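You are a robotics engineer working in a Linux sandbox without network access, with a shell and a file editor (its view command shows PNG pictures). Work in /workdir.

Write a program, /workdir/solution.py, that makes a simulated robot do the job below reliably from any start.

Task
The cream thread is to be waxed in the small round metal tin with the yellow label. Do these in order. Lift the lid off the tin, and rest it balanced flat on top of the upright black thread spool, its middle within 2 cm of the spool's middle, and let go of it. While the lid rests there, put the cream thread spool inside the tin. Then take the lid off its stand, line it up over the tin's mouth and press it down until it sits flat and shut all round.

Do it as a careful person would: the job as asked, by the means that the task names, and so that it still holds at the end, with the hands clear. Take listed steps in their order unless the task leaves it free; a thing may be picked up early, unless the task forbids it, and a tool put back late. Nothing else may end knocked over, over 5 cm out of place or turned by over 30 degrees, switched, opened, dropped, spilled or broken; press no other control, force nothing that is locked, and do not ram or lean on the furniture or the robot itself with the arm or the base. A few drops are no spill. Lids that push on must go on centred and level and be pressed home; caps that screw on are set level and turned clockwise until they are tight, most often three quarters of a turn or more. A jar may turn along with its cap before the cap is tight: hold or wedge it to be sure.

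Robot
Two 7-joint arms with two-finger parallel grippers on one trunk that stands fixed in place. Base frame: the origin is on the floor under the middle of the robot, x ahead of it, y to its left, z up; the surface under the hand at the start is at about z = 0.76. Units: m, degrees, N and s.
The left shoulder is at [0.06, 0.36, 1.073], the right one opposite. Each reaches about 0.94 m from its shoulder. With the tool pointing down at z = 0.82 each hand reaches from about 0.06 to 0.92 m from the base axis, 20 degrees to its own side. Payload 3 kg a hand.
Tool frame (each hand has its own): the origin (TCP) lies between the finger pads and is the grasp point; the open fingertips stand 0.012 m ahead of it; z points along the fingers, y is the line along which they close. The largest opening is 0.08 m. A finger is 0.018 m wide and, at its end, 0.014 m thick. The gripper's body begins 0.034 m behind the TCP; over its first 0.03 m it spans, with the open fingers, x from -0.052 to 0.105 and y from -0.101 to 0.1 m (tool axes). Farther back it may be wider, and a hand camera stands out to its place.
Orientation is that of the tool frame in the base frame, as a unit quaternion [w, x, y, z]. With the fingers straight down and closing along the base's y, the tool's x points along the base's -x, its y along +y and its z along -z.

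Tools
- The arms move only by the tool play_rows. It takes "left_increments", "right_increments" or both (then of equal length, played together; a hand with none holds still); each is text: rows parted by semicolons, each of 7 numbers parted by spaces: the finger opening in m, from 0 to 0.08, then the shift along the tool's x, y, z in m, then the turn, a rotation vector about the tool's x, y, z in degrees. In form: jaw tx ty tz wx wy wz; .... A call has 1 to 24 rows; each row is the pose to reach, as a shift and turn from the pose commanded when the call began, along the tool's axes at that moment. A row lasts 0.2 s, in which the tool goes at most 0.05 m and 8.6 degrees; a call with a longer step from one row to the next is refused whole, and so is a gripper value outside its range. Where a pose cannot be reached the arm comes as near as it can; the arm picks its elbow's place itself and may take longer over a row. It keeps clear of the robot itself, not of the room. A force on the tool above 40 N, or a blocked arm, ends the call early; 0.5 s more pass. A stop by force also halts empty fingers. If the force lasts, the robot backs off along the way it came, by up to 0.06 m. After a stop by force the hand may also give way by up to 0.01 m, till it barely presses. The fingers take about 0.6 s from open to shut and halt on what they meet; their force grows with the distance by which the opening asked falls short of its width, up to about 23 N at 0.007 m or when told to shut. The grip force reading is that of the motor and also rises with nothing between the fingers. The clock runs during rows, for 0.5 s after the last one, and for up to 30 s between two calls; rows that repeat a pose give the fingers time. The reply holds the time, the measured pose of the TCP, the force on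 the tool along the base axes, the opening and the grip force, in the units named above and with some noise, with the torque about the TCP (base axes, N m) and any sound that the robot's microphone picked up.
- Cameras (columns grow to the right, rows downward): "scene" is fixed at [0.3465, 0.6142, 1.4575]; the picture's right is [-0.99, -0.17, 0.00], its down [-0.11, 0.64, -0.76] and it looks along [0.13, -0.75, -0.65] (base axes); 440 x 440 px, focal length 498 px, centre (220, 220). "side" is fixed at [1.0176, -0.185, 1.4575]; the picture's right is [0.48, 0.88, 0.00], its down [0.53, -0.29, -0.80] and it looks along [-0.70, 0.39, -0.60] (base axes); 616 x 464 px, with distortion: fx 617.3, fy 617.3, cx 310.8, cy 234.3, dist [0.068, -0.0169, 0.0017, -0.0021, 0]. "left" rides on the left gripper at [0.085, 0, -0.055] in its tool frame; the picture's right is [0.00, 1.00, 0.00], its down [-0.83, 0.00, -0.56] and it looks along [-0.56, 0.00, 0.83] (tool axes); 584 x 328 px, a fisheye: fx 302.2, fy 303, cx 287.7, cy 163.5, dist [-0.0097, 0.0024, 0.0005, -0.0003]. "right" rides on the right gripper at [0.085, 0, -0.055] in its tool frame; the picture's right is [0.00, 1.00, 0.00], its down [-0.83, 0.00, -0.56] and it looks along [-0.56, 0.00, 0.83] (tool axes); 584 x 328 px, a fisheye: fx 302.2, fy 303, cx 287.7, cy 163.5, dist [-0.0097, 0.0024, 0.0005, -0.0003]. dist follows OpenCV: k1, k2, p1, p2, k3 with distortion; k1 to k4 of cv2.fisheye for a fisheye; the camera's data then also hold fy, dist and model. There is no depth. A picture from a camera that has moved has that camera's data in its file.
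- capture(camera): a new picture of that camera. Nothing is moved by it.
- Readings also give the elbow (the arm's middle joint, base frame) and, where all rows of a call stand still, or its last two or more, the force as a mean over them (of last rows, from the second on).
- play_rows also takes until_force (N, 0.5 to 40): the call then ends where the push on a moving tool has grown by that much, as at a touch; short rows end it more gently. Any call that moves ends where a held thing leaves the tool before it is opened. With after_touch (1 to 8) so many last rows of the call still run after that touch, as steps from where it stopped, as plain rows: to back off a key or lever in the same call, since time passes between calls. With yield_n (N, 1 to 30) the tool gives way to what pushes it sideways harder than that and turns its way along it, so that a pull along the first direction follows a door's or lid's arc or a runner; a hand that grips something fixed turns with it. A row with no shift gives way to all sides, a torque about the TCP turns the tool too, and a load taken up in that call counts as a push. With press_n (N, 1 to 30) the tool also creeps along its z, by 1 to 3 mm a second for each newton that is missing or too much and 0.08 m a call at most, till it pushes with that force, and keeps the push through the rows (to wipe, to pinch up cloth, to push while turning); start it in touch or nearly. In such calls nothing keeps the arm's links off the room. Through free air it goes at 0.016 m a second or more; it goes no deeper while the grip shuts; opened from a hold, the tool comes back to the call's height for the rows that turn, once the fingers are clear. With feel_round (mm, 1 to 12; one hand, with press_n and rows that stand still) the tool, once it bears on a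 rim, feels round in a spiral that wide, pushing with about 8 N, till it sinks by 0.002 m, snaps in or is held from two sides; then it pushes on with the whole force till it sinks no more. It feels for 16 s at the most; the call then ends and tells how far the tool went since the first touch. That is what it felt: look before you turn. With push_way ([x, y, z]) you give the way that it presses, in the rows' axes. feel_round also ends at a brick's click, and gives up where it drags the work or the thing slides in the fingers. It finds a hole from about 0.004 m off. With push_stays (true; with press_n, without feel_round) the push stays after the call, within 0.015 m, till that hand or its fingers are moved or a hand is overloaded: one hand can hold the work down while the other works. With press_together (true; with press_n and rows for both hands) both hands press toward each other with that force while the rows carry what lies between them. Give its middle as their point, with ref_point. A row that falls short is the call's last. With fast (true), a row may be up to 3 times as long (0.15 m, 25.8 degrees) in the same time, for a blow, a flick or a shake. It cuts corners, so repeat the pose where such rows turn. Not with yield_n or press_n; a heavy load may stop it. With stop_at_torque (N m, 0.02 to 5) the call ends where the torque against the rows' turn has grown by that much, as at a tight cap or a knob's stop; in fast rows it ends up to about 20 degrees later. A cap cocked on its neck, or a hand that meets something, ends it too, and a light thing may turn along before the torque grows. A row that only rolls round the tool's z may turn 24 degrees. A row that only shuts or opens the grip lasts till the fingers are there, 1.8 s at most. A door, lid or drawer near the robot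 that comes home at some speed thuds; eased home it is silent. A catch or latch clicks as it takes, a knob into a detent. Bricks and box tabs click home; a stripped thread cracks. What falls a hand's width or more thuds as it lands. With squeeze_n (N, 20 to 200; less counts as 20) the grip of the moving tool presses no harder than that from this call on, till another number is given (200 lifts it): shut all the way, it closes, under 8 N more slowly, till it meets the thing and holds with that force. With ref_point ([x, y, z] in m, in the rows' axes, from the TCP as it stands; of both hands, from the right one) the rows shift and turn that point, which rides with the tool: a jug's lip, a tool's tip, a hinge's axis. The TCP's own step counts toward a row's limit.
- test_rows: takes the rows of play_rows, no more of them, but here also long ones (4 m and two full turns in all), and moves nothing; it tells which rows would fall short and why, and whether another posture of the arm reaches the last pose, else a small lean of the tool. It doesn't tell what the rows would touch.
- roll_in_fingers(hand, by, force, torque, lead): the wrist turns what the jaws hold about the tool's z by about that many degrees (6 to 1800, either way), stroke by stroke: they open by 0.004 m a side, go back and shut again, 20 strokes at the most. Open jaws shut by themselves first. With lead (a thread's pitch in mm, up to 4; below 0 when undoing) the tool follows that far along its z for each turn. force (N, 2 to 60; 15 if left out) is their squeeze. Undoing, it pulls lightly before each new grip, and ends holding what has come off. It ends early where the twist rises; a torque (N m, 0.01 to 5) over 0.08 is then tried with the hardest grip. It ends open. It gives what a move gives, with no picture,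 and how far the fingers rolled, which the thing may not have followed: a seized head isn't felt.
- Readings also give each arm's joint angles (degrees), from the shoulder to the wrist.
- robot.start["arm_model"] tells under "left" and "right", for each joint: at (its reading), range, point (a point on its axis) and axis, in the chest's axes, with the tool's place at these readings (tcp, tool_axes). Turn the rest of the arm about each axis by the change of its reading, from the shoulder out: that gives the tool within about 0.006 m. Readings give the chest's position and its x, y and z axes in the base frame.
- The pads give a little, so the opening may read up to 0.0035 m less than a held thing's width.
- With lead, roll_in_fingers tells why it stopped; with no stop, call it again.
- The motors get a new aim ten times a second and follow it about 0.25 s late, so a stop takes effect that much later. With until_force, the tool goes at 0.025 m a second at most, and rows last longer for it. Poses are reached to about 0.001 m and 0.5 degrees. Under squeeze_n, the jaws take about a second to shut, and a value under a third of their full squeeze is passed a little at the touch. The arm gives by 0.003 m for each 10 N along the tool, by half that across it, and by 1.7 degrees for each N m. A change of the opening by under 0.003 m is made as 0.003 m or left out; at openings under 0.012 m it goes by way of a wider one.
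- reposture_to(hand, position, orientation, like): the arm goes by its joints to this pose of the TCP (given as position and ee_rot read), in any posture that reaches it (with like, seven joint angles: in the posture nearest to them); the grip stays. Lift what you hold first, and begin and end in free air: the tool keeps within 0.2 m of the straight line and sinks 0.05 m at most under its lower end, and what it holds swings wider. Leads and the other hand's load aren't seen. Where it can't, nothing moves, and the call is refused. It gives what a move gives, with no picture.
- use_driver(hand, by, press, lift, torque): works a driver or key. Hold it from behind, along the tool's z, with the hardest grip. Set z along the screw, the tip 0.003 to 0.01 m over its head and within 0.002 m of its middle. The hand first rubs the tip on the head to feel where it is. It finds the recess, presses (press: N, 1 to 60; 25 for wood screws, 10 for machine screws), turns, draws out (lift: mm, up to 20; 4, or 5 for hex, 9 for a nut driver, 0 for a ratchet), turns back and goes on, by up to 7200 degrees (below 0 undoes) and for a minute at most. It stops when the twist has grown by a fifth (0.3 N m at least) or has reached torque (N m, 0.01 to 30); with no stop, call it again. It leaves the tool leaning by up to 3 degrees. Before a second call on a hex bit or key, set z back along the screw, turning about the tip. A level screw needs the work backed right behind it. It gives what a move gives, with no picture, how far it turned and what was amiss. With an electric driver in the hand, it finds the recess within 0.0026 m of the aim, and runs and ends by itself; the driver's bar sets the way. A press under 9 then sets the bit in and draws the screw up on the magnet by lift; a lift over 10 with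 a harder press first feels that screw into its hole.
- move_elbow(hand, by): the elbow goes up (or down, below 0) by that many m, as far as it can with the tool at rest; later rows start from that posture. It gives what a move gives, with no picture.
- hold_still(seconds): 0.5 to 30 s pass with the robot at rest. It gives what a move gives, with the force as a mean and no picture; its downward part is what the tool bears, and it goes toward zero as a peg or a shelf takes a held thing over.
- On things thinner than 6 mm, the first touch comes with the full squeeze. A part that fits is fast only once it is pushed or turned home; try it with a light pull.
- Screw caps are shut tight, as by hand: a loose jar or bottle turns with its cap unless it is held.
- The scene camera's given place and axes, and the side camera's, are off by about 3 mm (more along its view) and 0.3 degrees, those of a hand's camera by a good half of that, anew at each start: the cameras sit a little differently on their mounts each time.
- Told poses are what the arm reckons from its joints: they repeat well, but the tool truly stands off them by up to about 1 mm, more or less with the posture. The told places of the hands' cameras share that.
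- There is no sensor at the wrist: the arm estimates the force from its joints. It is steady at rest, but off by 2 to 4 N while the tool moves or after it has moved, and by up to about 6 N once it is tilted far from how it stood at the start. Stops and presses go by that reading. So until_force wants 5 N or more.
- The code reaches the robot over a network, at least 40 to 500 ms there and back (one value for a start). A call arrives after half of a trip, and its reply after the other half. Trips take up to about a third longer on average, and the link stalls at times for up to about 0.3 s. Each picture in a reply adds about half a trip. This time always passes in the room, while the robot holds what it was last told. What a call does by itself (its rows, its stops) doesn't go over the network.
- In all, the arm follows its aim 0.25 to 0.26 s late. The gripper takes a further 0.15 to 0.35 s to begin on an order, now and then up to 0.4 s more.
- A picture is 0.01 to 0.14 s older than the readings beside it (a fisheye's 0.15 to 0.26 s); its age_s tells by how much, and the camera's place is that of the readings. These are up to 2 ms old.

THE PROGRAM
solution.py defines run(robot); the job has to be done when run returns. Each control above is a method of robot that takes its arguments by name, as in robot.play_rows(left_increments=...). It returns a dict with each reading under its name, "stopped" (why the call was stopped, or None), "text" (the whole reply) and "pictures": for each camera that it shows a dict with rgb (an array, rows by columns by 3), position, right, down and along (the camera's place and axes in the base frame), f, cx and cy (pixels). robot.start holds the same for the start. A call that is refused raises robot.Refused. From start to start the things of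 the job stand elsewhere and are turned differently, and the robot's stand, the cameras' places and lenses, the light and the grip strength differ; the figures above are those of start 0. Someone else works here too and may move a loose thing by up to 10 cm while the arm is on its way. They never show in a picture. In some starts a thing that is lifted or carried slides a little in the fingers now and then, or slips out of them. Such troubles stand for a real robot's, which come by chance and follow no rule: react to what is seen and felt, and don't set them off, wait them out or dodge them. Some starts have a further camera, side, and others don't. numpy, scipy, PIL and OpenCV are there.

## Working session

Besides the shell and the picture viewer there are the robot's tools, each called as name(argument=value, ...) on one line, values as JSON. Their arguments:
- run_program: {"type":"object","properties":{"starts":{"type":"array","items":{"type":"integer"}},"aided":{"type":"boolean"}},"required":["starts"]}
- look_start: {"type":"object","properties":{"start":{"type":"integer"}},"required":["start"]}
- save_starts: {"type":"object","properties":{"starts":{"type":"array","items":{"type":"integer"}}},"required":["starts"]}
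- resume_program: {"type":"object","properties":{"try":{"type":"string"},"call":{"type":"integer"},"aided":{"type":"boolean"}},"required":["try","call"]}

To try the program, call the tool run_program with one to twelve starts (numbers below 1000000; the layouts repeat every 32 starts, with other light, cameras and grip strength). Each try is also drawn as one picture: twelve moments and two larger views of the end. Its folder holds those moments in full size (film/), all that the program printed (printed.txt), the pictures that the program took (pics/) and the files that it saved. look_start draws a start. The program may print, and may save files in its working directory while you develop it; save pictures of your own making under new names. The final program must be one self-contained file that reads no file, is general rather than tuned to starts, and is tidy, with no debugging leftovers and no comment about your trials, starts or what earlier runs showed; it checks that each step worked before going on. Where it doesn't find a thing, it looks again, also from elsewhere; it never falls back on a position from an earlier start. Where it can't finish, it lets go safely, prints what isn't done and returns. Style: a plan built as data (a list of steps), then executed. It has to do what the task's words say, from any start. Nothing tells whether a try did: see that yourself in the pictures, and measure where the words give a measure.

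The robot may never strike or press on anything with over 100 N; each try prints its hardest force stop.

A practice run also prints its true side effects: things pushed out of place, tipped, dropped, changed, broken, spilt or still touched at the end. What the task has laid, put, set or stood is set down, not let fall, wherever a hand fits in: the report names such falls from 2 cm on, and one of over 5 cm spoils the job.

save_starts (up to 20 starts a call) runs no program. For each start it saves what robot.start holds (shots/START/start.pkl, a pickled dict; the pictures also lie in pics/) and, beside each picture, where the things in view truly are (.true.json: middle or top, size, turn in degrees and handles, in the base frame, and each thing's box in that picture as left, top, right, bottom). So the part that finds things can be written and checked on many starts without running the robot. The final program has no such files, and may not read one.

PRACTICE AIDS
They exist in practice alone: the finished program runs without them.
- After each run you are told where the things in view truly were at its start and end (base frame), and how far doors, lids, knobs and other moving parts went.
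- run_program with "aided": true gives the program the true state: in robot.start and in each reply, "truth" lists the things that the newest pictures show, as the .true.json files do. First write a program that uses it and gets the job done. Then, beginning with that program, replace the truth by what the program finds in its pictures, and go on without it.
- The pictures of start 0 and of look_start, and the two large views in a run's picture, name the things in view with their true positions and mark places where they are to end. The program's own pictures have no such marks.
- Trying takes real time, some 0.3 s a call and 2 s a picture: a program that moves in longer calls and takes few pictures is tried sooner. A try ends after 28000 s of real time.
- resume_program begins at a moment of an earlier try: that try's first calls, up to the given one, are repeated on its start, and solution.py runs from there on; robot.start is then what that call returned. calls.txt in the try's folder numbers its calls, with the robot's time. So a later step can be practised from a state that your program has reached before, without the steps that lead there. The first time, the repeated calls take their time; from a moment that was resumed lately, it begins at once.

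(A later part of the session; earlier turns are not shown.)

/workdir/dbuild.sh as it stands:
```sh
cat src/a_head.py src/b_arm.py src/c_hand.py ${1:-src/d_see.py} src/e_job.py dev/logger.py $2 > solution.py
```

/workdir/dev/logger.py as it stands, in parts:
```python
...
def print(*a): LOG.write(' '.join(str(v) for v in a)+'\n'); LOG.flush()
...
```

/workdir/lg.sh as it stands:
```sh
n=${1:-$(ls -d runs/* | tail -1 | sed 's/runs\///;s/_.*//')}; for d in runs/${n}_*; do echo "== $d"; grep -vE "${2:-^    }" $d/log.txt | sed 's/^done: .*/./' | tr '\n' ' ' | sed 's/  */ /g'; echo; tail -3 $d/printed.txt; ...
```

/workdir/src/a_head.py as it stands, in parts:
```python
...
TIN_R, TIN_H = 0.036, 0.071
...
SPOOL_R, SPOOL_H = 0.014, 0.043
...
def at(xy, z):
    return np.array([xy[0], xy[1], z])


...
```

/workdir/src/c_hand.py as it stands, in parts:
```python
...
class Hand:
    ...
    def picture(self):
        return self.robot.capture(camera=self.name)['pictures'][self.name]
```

View /tmp/m.png

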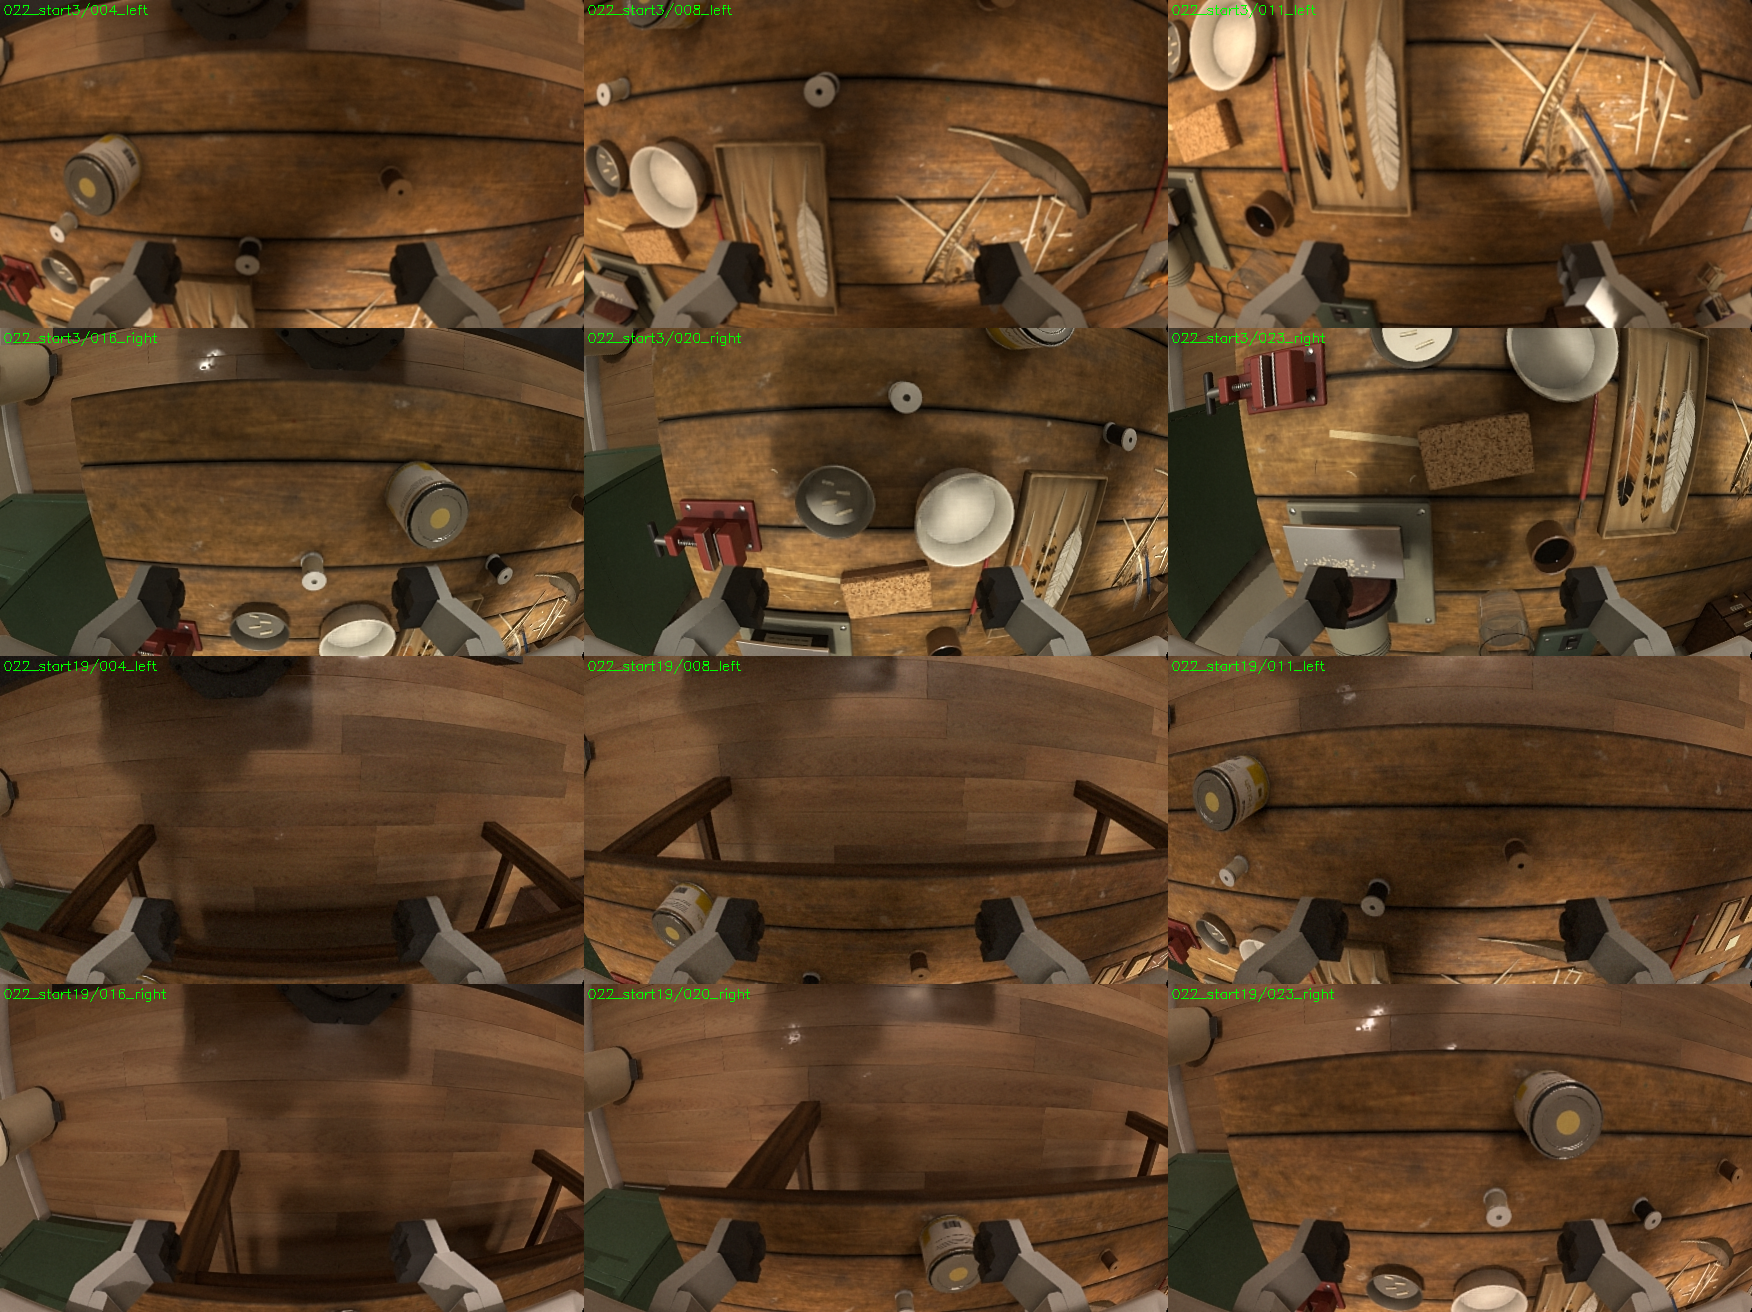

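```bash
cd /workdir && cat > src/d0_view.py <<'E'

# ---------------------------------------------------------------- seeing

class View:
    """A picture from a hand camera, with the geometry to read it in the base frame."""

    def __init__(self, picture, mount=None):
        self.rgb = np.asarray(picture['rgb'], np.float32)
        self.lens = np.array([[picture['f'], 0, picture['cx']], [0, picture['fy'], picture['cy']], [0, 0, 1]])
        self.dist = np.array(picture['dist'], float)
        self.told = np.array(picture['position']), np.array([picture[key] for key in ('right', 'down', 'along')]).T
        self.remount(np.zeros(6) if mount is None else mount)

    def remount(self, mount):
        """Corrects the told place of the camera by a shift and a turn, both in its own axes."""
        position, axes = self.told
        self.position, self.axes = position + axes @ mount[:3], axes @ Rotation.from_rotvec(mount[3:]).as_matrix()

    def project(self, points):
        local = (points - self.position) @ self.axes
        off_axis = np.hypot(local[..., 0], local[..., 1]) + 1e-9
        angle = np.arctan2(off_axis, local[..., 2])
        bent = angle * np.polyval([*self.dist[::-1], 1], angle ** 2)
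        return local[..., :2] * (bent / off_axis)[..., None] * np.diag(self.lens)[:2] + self.lens[:2, 2]

    def rays(self, pixels):
        flat = cv2.fisheye.undistortPoints(np.asarray(pixels, float).reshape(-1, 1, 2), self.lens, self.dist)[:, 0]
        rays = np.c_[flat, np.ones(len(flat))] @ self.axes.T
        return rays / np.linalg.norm(rays, axis=1)[:, None]

    def on_level(self, pixels, z):
        """Where the rays through these pixels meet the level z."""
        rays = self.rays(pixels)
        return self.position + rays * ((z - self.position[2]) / np.minimum(rays[:, 2], -1e-3))[:, None]

    def colours(self, points):
        """The colours seen toward an array of points; nan outside the picture."""
        pixels = self.project(points).astype(np.float32)
        flat = pixels.reshape(len(pixels), -1, 2)
        seen = cv2.remap(self.rgb, flat, None, cv2.INTER_LINEAR, borderValue=(np.nan,) * 3)
        return seen.reshape(points.shape)

E
cat > dev/stub.py <<'E'
SWEEPS=[[(0.32,0.18,1.0,0),(0.52,0.18,1.0,0),(0.70,0.18,1.0,0)]]
_V=View
class View(_V):
    def __init__(s,pic,hand): _V.__init__(s,pic); s.truth=pic['truth']; s.hand=hand
def fit_mount(views,spot): return np.zeros(6)
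def find_things(view,table):
    out={}
    for k,t in view.truth.items():
        p=at(t['centre'],t['centre'][2]+t['size'][2]/2); u,v=view.project(p)
        if 20<u<564 and 10<v<310: out[k]=p
    for k in out:
        if k=='tin': out[k][2]=table+TIN_H
        elif k!='lid' and abs(out[k][2]-0.803)<0.003: out[k][2]=table+SPOOL_H
    return out
E
sed -i 's#src/c_hand.py#src/c_hand.py src/d0_view.py#' dbuild.sh; sh dbuild.sh dev/stub.py
```

```text
(no output)
```

run_program(starts=[3,19], aided=true)

```text
start 3: the program ran to its end; ended at 172 s after 155 calls; force stops 0; side effects: none; picture: runs/023_start3/film.png
truly, at the start (base frame, m): small wax polish tin middle [0.373, -0.031, 0.795], turned 86.0 degrees; lid middle [0.373, -0.031, 0.833], turned 86.0 degrees; thread spool middle [0.489, 0.133, 0.781], turned -133.0 degrees; thread spool middle [0.468, -0.15, 0.781], turned 6.0 degrees; barred wing feather middle [0.669, 0.286, 0.764], turned -21.0 degrees; speckled pheasant feather middle [0.691, 0.297, 0.763], turned -11.0 degrees; tan downy feather middle [0.696, 0.312, 0.764], turned -12.0 degrees; grey goose feather middle [0.727, 0.311, 0.762], turned 39.0 degrees; white goose feather middle [0.68, 0.104, 0.77], turned -1.0 degrees; small pointed feather middle [0.758, 0.279, 0.761], turned -127.0 degrees; small mottled feather middle [0.74, 0.302, 0.76], turned 26.0 degrees; grey down feather middle [0.747, 0.322, 0.764], turned -51.0 degrees; small rust feather middle [0.759, 0.299, 0.76], turned -41.0 degrees; vice jaw middle [0.62, -0.368, 0.815], slid to 0.0 (shut 0.0, open 0.012); short quill rail middle [0.707, 0.38, 0.762], turned -92.0 degrees; barred tail feather middle [0.684, 0.063, 0.77], turned 0.0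 degrees
truly, at the end (base frame, m): small wax polish tin middle [0.373, -0.031, 0.795], turned 86.0 degrees; lid middle [0.373, -0.031, 0.833], turned 90.0 degrees; thread spool middle [0.489, 0.133, 0.781], turned -133.0 degrees; thread spool middle [0.373, -0.031, 0.785], turned 6.0 degrees; thread spool middle [0.39, 0.3, 0.781], turned -90.0 degrees; vice screw middle [0.62, -0.447, 0.812], turned to 0.0 degrees (shut 0.0, open 1440.0); vice jaw middle [0.62, -0.368, 0.815], slid to 0.0 (shut 0.0, open 0.012); dark grey feather middle [0.583, 0.39, 0.763], turned 65.0 degrees; thick quill rail middle [0.631, 0.435, 0.762], turned -112.0 degrees
truly, parts that move: vice jaw slides from 0 (shut) to 12 (open) mm: 0 at the start, 0 to 0 on the way, 0 at the end; vice screw turns from 0 (shut) to 1440 (open) degrees: 0 at the start, 0 to 0 on the way, 0 at the end

start 19: the program ran to its end; ended at 226 s after 203 calls; force stops 0; side effects: none; picture: runs/023_start19/film.png
truly, at the start (base frame, m): small wax polish tin middle [0.704, -0.08, 0.795], turned 155.0 degrees; lid middle [0.704, -0.08, 0.833], turned 155.0 degrees; thread spool middle [0.847, 0.085, 0.781], turned 163.0 degrees; thread spool middle [0.823, -0.131, 0.781], turned -143.0 degrees; thread spool middle [0.79, 0.25, 0.781], turned -90.0 degrees
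truly, at the end (base frame, m): small wax polish tin middle [0.704, -0.079, 0.795], turned 155.0 degrees; lid middle [0.704, -0.079, 0.833], turned 154.0 degrees; thread spool middle [0.847, 0.085, 0.781], turned 163.0 degrees; thread spool middle [0.705, -0.082, 0.785], turned -80.0 degrees
truly, parts that move: vice jaw slides from 0 (shut) to 12 (open) mm: 0 at the start, 0 to 0 on the way, 0 at the end
```

```bash
cd /workdir && sh lg.sh "" xxxx
```

```text
== runs/023_start19
 reach ('left', [((0, 14), 6), ((0, 14), 17)], 't=10') touch 0.8353 set_jaw ((0.08,), 0.0801, '') . hold_plan ('right', 75) set_jaw ((0.0,), 0.0706, '') touch 0.8352 set_jaw ((0.08,), 0.0801, '') set_jaw ((0.0,), 0.0686, '') set_jaw ((0.08,), 0.0795, 'heard: pop') set_jaw ((0.08,), 0.0801, '') . reach ('left', [((0, 14), 6), ((0, 14), 17)], 't=82') set_jaw ((0.0,), 0.0697, 'heard: pop') lid_offset [-0.004 0.0002 -0.0094] touch 0.8023 set_jaw ((0.08,), 0.0798, 'heard: pop') . reach ('right', [((-60, 0), 26), ((0, 0), 6)], 't=112') set_jaw ((0.0,), 0.0266, '') set_jaw ((0.031599999999999996,), 0.0286, '') set_jaw ((0.0,), 0.0, '') . reach ('left', [((0, 14), 15), ((0, 14), 6)], 't=141') set_jaw ((0.0,), 0.0697, 'heard: pop') lid_offset [-0.0039 -0.0001 -0.0064] set_jaw ((0.08,), 0.0798, 'heard: pop') . press the lid shut: the lid did not snap shut set_jaw ((0.03,), 0.03, '') set_jaw ((0.03,), 0.03, '') reach ('left', [((0, 0), 6), ((0, 0), 6)], 't=185') set_jaw ((0.0,), 0.0697, '') lid_offset [ 0.0005 -0.0002 -0.0065] set_jaw ((0.08,), 0.0795, '') . touch 0.8355 . set_jaw ((0.03,), 0.03, 'heard: snap') . 
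== runs/023_start3
 reach ('left', [((0, 0), 5), ((0, 0), 4)], 't=6') touch 0.8358 set_jaw ((0.08,), 0.0797, '') . hold_plan ('left', -15) set_jaw ((0.0,), 0.0704, '') touch 0.8354 set_jaw ((0.08,), 0.08, '') set_jaw ((0.0,), 0.0685, 'heard: pop') set_jaw ((0.08,), 0.0797, 'heard: pop') set_jaw ((0.08,), 0.08, '') . reach ('left', [((0, 0), 5), ((0, 0), 4)], 't=73') set_jaw ((0.0,), 0.0698, '') lid_offset [-0.0015 0.0005 -0.0073] touch 0.8025 set_jaw ((0.08,), 0.0797, '') . reach ('left', [((0, 0), 6), ((0, 0), 5)], 't=101') set_jaw ((0.0,), 0.0267, '') set_jaw ((0.0317,), 0.0298, '') set_jaw ((0.0,), 0.0, '') . reach ('left', [((0, 0), 4), ((0, 0), 5)], 't=125') set_jaw ((0.0,), 0.0698, '') lid_offset [-0.001 0.0003 -0.0053] set_jaw ((0.08,), 0.0797, '') . touch 0.8358 . set_jaw ((0.03,), 0.0301, 'heard: snap') . 
```

```bash
cd /workdir && cat > recs.py <<'E'
import json,sys
for l in open(sys.argv[1]+'/rec.jsonl'):
    r=json.loads(l)
    if len(sys.argv)>2 and not float(sys.argv[2])<=r['t']<=float(sys.argv[3]): continue
    print('%.0f'%r['t'],r['hand'][0],'/'.join(r['tags'][-2:]),[round(v,4) for v in r['pos']],r['gap'],' '.join('%s%s/%s'%(k[:3],str(t['centre']).replace(' ',''),t['tilt']) for k,t in r['truth'].items() if k!='brown'))
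E
python recs.py runs/023_start19 150 230 | cut -c1-150
```

```text
151 l take_lid/lay_lid [0.8191, 0.0787, 0.8675] 0.0798 tin[0.704,-0.08,0.795]/0 lid[0.842,0.079,0.805]/0 bla[0.847,0.085,0.781]/0 cre[0.704,-0.083,0.7
159 l sight/lay_lid [0.7239, -0.0799, 0.8844] 0.0697 tin[0.704,-0.08,0.795]/0 lid[0.72,-0.08,0.876]/0 bla[0.847,0.085,0.781]/0 cre[0.704,-0.083,0.785]
173 l sight/lay_lid [0.6967, -0.0795, 0.8836] 0.0798 tin[0.704,-0.08,0.795]/0 lid[0.704,-0.08,0.835]/0 bla[0.847,0.085,0.781]/0 cre[0.704,-0.083,0.785
176 l approach/press_lid [0.7044, -0.0801, 0.9492] 0.0 tin[0.704,-0.08,0.795]/0 lid[0.704,-0.08,0.835]/0 bla[0.847,0.085,0.781]/0 cre[0.704,-0.083,0.7
177 l approach/press_lid [0.681, -0.0805, 0.8968] 0.0 tin[0.704,-0.08,0.795]/0 lid[0.704,-0.08,0.835]/0 bla[0.847,0.085,0.781]/0 cre[0.704,-0.083,0.78
189 l take_lid/lay_lid [0.704, -0.0802, 0.9498] 0.0801 tin[0.704,-0.08,0.795]/0 lid[0.704,-0.08,0.835]/0 bla[0.847,0.085,0.781]/0 cre[0.705,-0.083,0.7
190 l take_lid/lay_lid [0.6988, -0.0805, 0.897] 0.0801 tin[0.704,-0.08,0.795]/0 lid[0.704,-0.08,0.835]/0 bla[0.847,0.085,0.781]/0 cre[0.705,-0.083,0.7
196 l sight/lay_lid [0.7325, -0.0798, 0.8815] 0.0697 tin[0.704,-0.08,0.795]/0 lid[0.733,-0.08,0.873]/0 bla[0.847,0.085,0.781]/0 cre[0.705,-0.083,0.785
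208 l sight/lay_lid [0.7096, -0.0796, 0.8811] 0.0795 tin[0.703,-0.079,0.795]/0 lid[0.703,-0.079,0.835]/0 bla[0.847,0.085,0.781]/0 cre[0.704,-0.082,0.7
212 l approach/press_lid [0.7019, -0.0798, 0.9498] 0.0 tin[0.703,-0.079,0.795]/0 lid[0.703,-0.079,0.835]/0 bla[0.847,0.085,0.781]/0 cre[0.704,-0.082,0
213 l approach/press_lid [0.679, -0.0791, 0.8966] 0.0 tin[0.703,-0.079,0.795]/0 lid[0.703,-0.079,0.835]/0 bla[0.847,0.085,0.781]/0 cre[0.704,-0.082,0.
```

run_program(starts=[0,5,8,10,15,18], aided=true)

```text
start 0: the program ran to its end; ended at 194 s after 177 calls; force stops 0; side effects: none; picture: runs/024_start0/film.png
truly, at the start (base frame, m): small wax polish tin middle [0.462, 0.019, 0.795], turned -79.0 degrees; lid middle [0.462, 0.019, 0.833], turned -79.0 degrees; thread spool middle [0.451, 0.139, 0.781], turned 149.0 degrees; thread spool middle [0.457, -0.058, 0.781], turned -164.0 degrees; vice jaw middle [0.62, -0.318, 0.815], slid to 0.0 (shut 0.0, open 0.012); vice screw middle [0.62, -0.397, 0.812], turned to 0.0 degrees (shut 0.0, open 1440.0); sanding disc middle [0.832, -0.25, 0.835], turned to 0.0 degrees (shut 0.0, open 360.0); barred wing feather middle [0.669, 0.336, 0.764], turned -21.0 degrees; waste quill stub middle [0.586, -0.178, 0.766], turned -81.0 degrees; wooden stirring stick middle [0.695, -0.215, 0.761], turned -98.0 degrees; tin scrap dish middle [0.58, -0.17, 0.772], turned -90.0 degrees; white goose feather middle [0.68, 0.154, 0.77], turned -1.0 degrees; waste quill stub middle [0.598, -0.162, 0.766], turned -69.0 degrees; waste quill stub middle [0.562, -0.178, 0.766], turned -105.0 degrees; waste quill stub middle [0.574, -0.162, 0.766], turned -93.0 degrees; speckled pheasant feather middle [0.691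, 0.347, 0.763], turned -11.0 degrees
truly, at the end (base frame, m): small wax polish tin middle [0.462, 0.019, 0.795], turned -79.0 degrees; lid middle [0.462, 0.019, 0.833], turned -79.0 degrees; thread spool middle [0.451, 0.139, 0.781], turned 149.0 degrees; thread spool middle [0.462, 0.023, 0.785], turned -73.0 degrees; thread spool middle [0.39, 0.35, 0.781], turned -90.0 degrees; vice screw middle [0.62, -0.397, 0.812], turned to 0.0 degrees (shut 0.0, open 1440.0); dark grey feather middle [0.582, 0.44, 0.763], turned 65.0 degrees; vice jaw middle [0.62, -0.318, 0.815], slid to 0.0 (shut 0.0, open 0.012); thick quill rail middle [0.631, 0.485, 0.762], turned -112.0 degrees
truly, parts that move: vice jaw slides from 0 (shut) to 12 (open) mm: 0 at the start, 0 to 0 on the way, 0 at the end; vice screw turns from 0 (shut) to 1440 (open) degrees: 0 at the start, 0 to 0 on the way, 0 at the end; sanding disc turns from 0 (shut) to 360 (open) degrees: 0 at the start, 0 to 0 on the way, 0 at the end

start 5: the program ran to its end; ended at 189 s after 152 calls; force stops 0; side effects: none; picture: runs/024_start5/film.png
truly, at the start (base frame, m): small wax polish tin middle [0.419, -0.105, 0.795], turned -47.0 degrees; lid middle [0.419, -0.105, 0.833], turned -47.0 degrees; thread spool middle [0.368, 0.053, 0.781], turned -98.0 degrees; thread spool middle [0.409, -0.239, 0.781], turned -76.0 degrees; vice jaw middle [0.57, -0.418, 0.815], slid to 0.0 (shut 0.0, open 0.012); barred wing feather middle [0.619, 0.236, 0.764], turned -21.0 degrees; white goose feather middle [0.63, 0.054, 0.77], turned -1.0 degrees; vice screw middle [0.57, -0.497, 0.812], turned to 0.0 degrees (shut 0.0, open 1440.0); speckled pheasant feather middle [0.641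, 0.247, 0.763], turned -11.0 degrees; waste quill stub middle [0.512, -0.278, 0.766], turned -105.0 degrees; tan downy feather middle [0.645, 0.262, 0.764], turned -12.0 degrees; tin scrap dish middle [0.53, -0.27, 0.772], turned -90.0 degrees; waste quill stub middle [0.536, -0.278, 0.766], turned -81.0 degrees; waste quill stub middle [0.524, -0.262, 0.766], turned -93.0 degrees; grey goose feather middle [0.677, 0.261, 0.762], turned 39.0 degrees; barred tail feather middle [0.634, 0.013, 0.77], turned 0.0 degrees
truly, at the end (base frame, m): small wax polish tin middle [0.419, -0.105, 0.795], turned -47.0 degrees; lid middle [0.419, -0.105, 0.833], turned -48.0 degrees; thread spool middle [0.368, 0.053, 0.781], turned -98.0 degrees; thread spool middle [0.418, -0.105, 0.785], turned -30.0 degrees; vice screw middle [0.57, -0.497, 0.812], turned to 0.0 degrees (shut 0.0, open 1440.0); vice jaw middle [0.57, -0.418, 0.815], slid to 0.0 (shut 0.0, open 0.012); thread spool middle [0.34, 0.25, 0.781], turned -90.0 degrees; dark grey feather middle [0.532, 0.34, 0.763], turned 65.0 degrees; pencil middle [0.575, 0.625, 0.764], turned 3.0 degrees; thick quill rail middle [0.581, 0.385, 0.762], turned -112.0 degrees; waste quill stub middle [0.512, -0.278, 0.766], turned -105.0 degrees; tin scrap dish middle [0.53, -0.27, 0.772], turned -90.0 degrees; waste quill stub middle [0.536, -0.278, 0.766], turned -81.0 degrees; waste quill stub middle [0.524, -0.262, 0.766], turned -93.0 degrees; small spotted feather middle [0.61, 0.375, 0.763], turned 6.0 degrees
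truly, parts that move: vice jaw slides from 0 (shut) to 12 (open) mm: 0 at the start, 0 to 0 on the way, 0 at the end; vice screw turns from 0 (shut) to 1440 (open) degrees: 0 at the start, 0 to 0 on the way, 0 at the end

start 8: the program ran to its end; ended at 178 s after 144 calls; force stops 0; side effects: none; picture: runs/024_start8/film.png
truly, at the start (base frame, m): small wax polish tin middle [0.36, -0.011, 0.795], turned -163.0 degrees; lid middle [0.36, -0.011, 0.833], turned -163.0 degrees; thread spool middle [0.428, 0.218, 0.781], turned -17.0 degrees; thread spool middle [0.466, -0.179, 0.781], turned 106.0 degrees; vice jaw middle [0.62, -0.368, 0.815], slid to 0.0 (shut 0.0, open 0.012); white goose feather middle [0.68, 0.104, 0.77], turned -1.0 degrees; barred wing feather middle [0.669, 0.286, 0.764], turned -21.0 degrees; tin scrap dish middle [0.58, -0.22, 0.772], turned -90.0 degrees; waste quill stub middle [0.586, -0.228, 0.766], turned -81.0 degrees; waste quill stub middle [0.574, -0.212, 0.766], turned -93.0 degrees; waste quill stub middle [0.598, -0.212, 0.766], turned -69.0 degrees; waste quill stub middle [0.562, -0.228, 0.766], turned -105.0 degrees; barred tail feather middle [0.684, 0.063, 0.77], turned 0.0 degrees; long feather tray middle [0.68, 0.065, 0.77], turned -90.0 degrees; speckled pheasant feather middle [0.691, 0.297, 0.763], turned -11.0 degrees; tan downy feather middle [0.696, 0.312, 0.764], turned -12.0 degrees
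truly, at the end (base frame, m): small wax polish tin middle [0.36, -0.012, 0.795], turned -163.0 degrees; lid middle [0.36, -0.012, 0.833], turned -163.0 degrees; thread spool middle [0.428, 0.218, 0.781], turned -17.0 degrees; thread spool middle [0.361, -0.014, 0.785], turned 103.0 degrees; thread spool middle [0.39, 0.3, 0.781], turned -90.0 degrees; vice screw middle [0.62, -0.447, 0.812], turned to 0.0 degrees (shut 0.0, open 1440.0); vice jaw middle [0.62, -0.368, 0.815], slid to 0.0 (shut 0.0, open 0.012); dark grey feather middle [0.583, 0.39, 0.763], turned 65.0 degrees
truly, parts that move: vice jaw slides from 0 (shut) to 12 (open) mm: 0 at the start, 0 to 0 on the way, 0 at the end; vice screw turns from 0 (shut) to 1440 (open) degrees: 0 at the start, 0 to 0 on the way, 0 at the end; sanding disc turns from 0 (shut) to 360 (open) degrees: 0 at the start, 0 to 0 on the way, 0 at the end

start 10: the program ran to its end; ended at 277 s after 172 calls; force stops 2, the hardest at 40 N; side effects: none; picture: runs/024_start10/film.png
truly, at the start (base frame, m): small wax polish tin middle [0.309, -0.057, 0.795], turned -169.0 degrees; lid middle [0.309, -0.057, 0.833], turned -169.0 degrees; thread spool middle [0.357, 0.161, 0.781], turned 100.0 degrees; thread spool middle [0.397, -0.01, 0.781], turned 45.0 degrees; vice jaw middle [0.57, -0.418, 0.815], slid to 0.0 (shut 0.0, open 0.012); tin scrap dish middle [0.53, -0.27, 0.772], turned -90.0 degrees; waste quill stub middle [0.548, -0.262, 0.766], turned -69.0 degrees; waste quill stub middle [0.536, -0.278, 0.766], turned -81.0 degrees; waste quill stub middle [0.524, -0.262, 0.766], turned -93.0 degrees; waste quill stub middle [0.512, -0.278, 0.766], turned -105.0 degrees; barred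 wing feather middle [0.619, 0.236, 0.764], turned -21.0 degrees; white goose feather middle [0.63, 0.054, 0.77], turned -1.0 degrees; speckled pheasant feather middle [0.641, 0.247, 0.763], turned -11.0 degrees; tan downy feather middle [0.645, 0.262, 0.764], turned -12.0 degrees; sanding block middle [0.655, -0.21, 0.776], turned -80.0 degrees; barred tail feather middle [0.634, 0.013, 0.77], turned 0.0 degrees
truly, at the end (base frame, m): small wax polish tin middle [0.309, -0.058, 0.795], turned -170.0 degrees; lid middle [0.309, -0.058, 0.833], turned -169.0 degrees; thread spool middle [0.357, 0.161, 0.781], turned 100.0 degrees; thread spool middle [0.309, -0.058, 0.785], turned 44.0 degrees; vice screw middle [0.57, -0.497, 0.812], turned to 0.0 degrees (shut 0.0, open 1440.0); vice jaw middle [0.57, -0.418, 0.815], slid to 0.0 (shut 0.0, open 0.012); thread spool middle [0.34, 0.25, 0.781], turned -90.0 degrees; dark grey feather middle [0.532, 0.34, 0.763], turned 65.0 degrees; pencil middle [0.575, 0.625, 0.764], turned 3.0 degrees; thick quill rail middle [0.581, 0.385, 0.762], turned -112.0 degrees; tin scrap dish middle [0.53, -0.27, 0.772], turned -90.0 degrees; plywood gluing jig middle [0.545, 0.735, 0.765], turned -90.0 degrees; small spotted feather middle [0.61, 0.375, 0.763], turned 6.0 degrees
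truly, parts that move: vice jaw slides from 0 (shut) to 12 (open) mm: 0 at the start, 0 to 0 on the way, 0 at the end; vice screw turns from 0 (shut) to 1440 (open) degrees: 0 at the start, 0 to 0 on the way, 0 at the end

start 15: the program ran to its end; ended at 187 s after 127 calls; force stops 0; side effects: wax tin tipped; wax tin was pushed out of place; wax tin/cap was dropped, not set down; picture: runs/024_start15/film.png
truly, at the start (base frame, m): small wax polish tin middle [0.659, -0.178, 0.795], turned 31.0 degrees; lid middle [0.659, -0.178, 0.833], turned 31.0 degrees; thread spool middle [0.805, 0.276, 0.781], turned 41.0 degrees; thread spool middle [0.778, -0.007, 0.781], turned 6.0 degrees; thread spool middle [0.69, 0.35, 0.781], turned -90.0 degrees
truly, at the end (base frame, m): small wax polish tin middle [0.764, -0.182, 0.795], turned 89.0 degrees; lid middle [0.777, 0.166, 0.762], turned 35.0 degrees; thread spool middle [0.805, 0.276, 0.781], turned 42.0 degrees; thread spool middle [0.76, -0.181, 0.777], turned -92.0 degrees
truly, parts that move: vice jaw slides from 0 (shut) to 12 (open) mm: 0 at the start, 0 to 0 on the way, 0 at the end; vice screw turns from 0 (shut) to 1440 (open) degrees: 0 at the start, 0 to 0 on the way, 0 at the end

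start 18: the program ran to its end; ended at 167 s after 150 calls; force stops 0; side effects: none; picture: runs/024_start18/film.png
truly, at the start (base frame, m): small wax polish tin middle [0.421, -0.071, 0.795], turned 79.0 degrees; lid middle [0.421, -0.071, 0.833], turned 79.0 degrees; thread spool middle [0.389, 0.093, 0.781], turned -12.0 degrees; thread spool middle [0.394, 0.002, 0.781], turned 12.0 degrees; lamp shade middle [0.862, 0.113, 1.183], turned to -0.0 degrees (shut 0.0, open 50.0); vice jaw middle [0.57, -0.418, 0.815], slid to 0.0 (shut 0.0, open 0.012); barred wing feather middle [0.619, 0.236, 0.764], turned -21.0 degrees; tan downy feather middle [0.645, 0.262, 0.764], turned -12.0 degrees; speckled pheasant feather middle [0.641, 0.247, 0.763], turned -11.0 degrees; grey goose feather middle [0.677, 0.261, 0.762], turned 39.0 degrees; grey down feather middle [0.697, 0.273, 0.764], turned -51.0 degrees; tiny grey feather middle [0.687, 0.226, 0.76], turned 52.0 degrees; small mottled feather middle [0.69, 0.252, 0.76], turned 26.0 degrees; small pointed feather middle [0.707, 0.229, 0.761], turned -127.0 degrees; tin scrap dish middle [0.53, -0.27, 0.772], turned -90.0 degrees; small rust feather middle [0.709, 0.249, 0.76], turned -41.0 degrees
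truly, at the end (base frame, m): small wax polish tin middle [0.42, -0.072, 0.795], turned 80.0 degrees; lid middle [0.42, -0.072, 0.833], turned 72.0 degrees; thread spool middle [0.389, 0.093, 0.781], turned -12.0 degrees; thread spool middle [0.42, -0.075, 0.785], turned 46.0 degrees; vice screw middle [0.57, -0.497, 0.812], turned to 0.0 degrees (shut 0.0, open 1440.0); vice jaw middle [0.57, -0.418, 0.815], slid to 0.0 (shut 0.0, open 0.012); thread spool middle [0.34, 0.25, 0.781], turned -90.0 degrees; dark grey feather middle [0.532, 0.34, 0.763], turned 65.0 degrees; pencil middle [0.575, 0.625, 0.764], turned 3.0 degrees; thick quill rail middle [0.581, 0.385, 0.762], turned -112.0 degrees; tin scrap dish middle [0.53, -0.27, 0.772], turned -90.0 degrees; waste quill stub middle [0.536, -0.278, 0.766], turned -81.0 degrees; plywood gluing jig middle [0.545, 0.735, 0.765], turned -90.0 degrees; small spotted feather middle [0.61, 0.375, 0.763], turned 6.0 degrees
truly, parts that move: lamp shade turns from 0 (shut) to 50 (open) degrees: -0 at the start, -0 to -0 on the way, -0 at the end; vice jaw slides from 0 (shut) to 12 (open) mm: 0 at the start, 0 to 0 on the way, 0 at the end; vice screw turns from 0 (shut) to 1440 (open) degrees: 0 at the start, 0 to 0 on the way, 0 at the end
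```

```bash
cd /workdir && sh lg.sh
```

```text
== runs/024_start0
. . rest the lid on the black spool: what the fingers carried has slipped out . . . . . 
== runs/024_start10
. . . . lay the lid on the tin: the right hand was stopped: stopped in row 1 (right hand): the force on the tool passed its limit at 40 N (the readings are from after the stop); the commanded pose is now the measured one . . . 
== runs/024_start15
. . . . lay the lid on the tin: the tin has moved lay the lid on the tin: the lid has moved lay the lid on the tin: neither hand can reach there lay the lid on the tin: neither hand can reach there not done: lay the lid on the tin; press the lid shut; take the hands away 
== runs/024_start18
. . . . . . . 
== runs/024_start5
. . . . . . . 
== runs/024_start8
. . . . . . . 
```

```bash
cd /workdir && ls && wc -l src/* dev/*.py && cat dbuild.sh lg.sh recs.py
```

```text
dbuild.sh
dev
last.sh
lg.sh
m.png
m2.png
mont.py
pics
recs.py
runs
shots
show.sh
solution.py
src
start0
tab.py
xb.sh
   78 src/a_head.py
  101 src/b_arm.py
  136 src/c_hand.py
   42 src/d0_view.py
  394 src/e_job.py
   15 dev/e1.py
   18 dev/e10.py
   19 dev/e11.py
   12 dev/e12.py
   14 dev/e13.py
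   11 dev/e14.py
   26 dev/e2.py
   26 dev/e3.py
   25 dev/e4.py
   21 dev/e5.py
   21 dev/e6.py
   14 dev/e7.py
   25 dev/e8.py
   20 dev/e9.py
   17 dev/feas.py
   33 dev/kin.py
   56 dev/lib0.py
   45 dev/lib1.py
   44 dev/logger.py
    1 dev/model0.py
   23 dev/plantest.py
   14 dev/stub.py
   63 dev/x0.py
   69 dev/x1.py
   13 dev/x2.py
   14 dev/x3.py
   13 dev/x4.py
 1423 total
cat src/a_head.py src/b_arm.py src/c_hand.py src/d0_view.py ${1:-src/d_see.py} src/e_job.py dev/logger.py $2 > solution.py
n=${1:-$(ls -d runs/* | tail -1 | sed 's/runs\///;s/_.*//')}; for d in runs/${n}_*; do echo "== $d"; grep -vE "${2:-^    }" $d/log.txt | sed 's/^done: .*/./' | tr '\n' ' ' | sed 's/  */ /g'; echo; tail -3 $d/printed.txt; done
import json,sys
for l in open(sys.argv[1]+'/rec.jsonl'):
    r=json.loads(l)
    if len(sys.argv)>2 and not float(sys.argv[2])<=r['t']<=float(sys.argv[3]): continue
    print('%.0f'%r['t'],r['hand'][0],'/'.join(r['tags'][-2:]),[round(v,4) for v in r['pos']],r['gap'],' '.join('%s%s/%s'%(k[:3],str(t['centre']).replace(' ',''),t['tilt']) for k,t in r['truth'].items() if k!='brown'))
```

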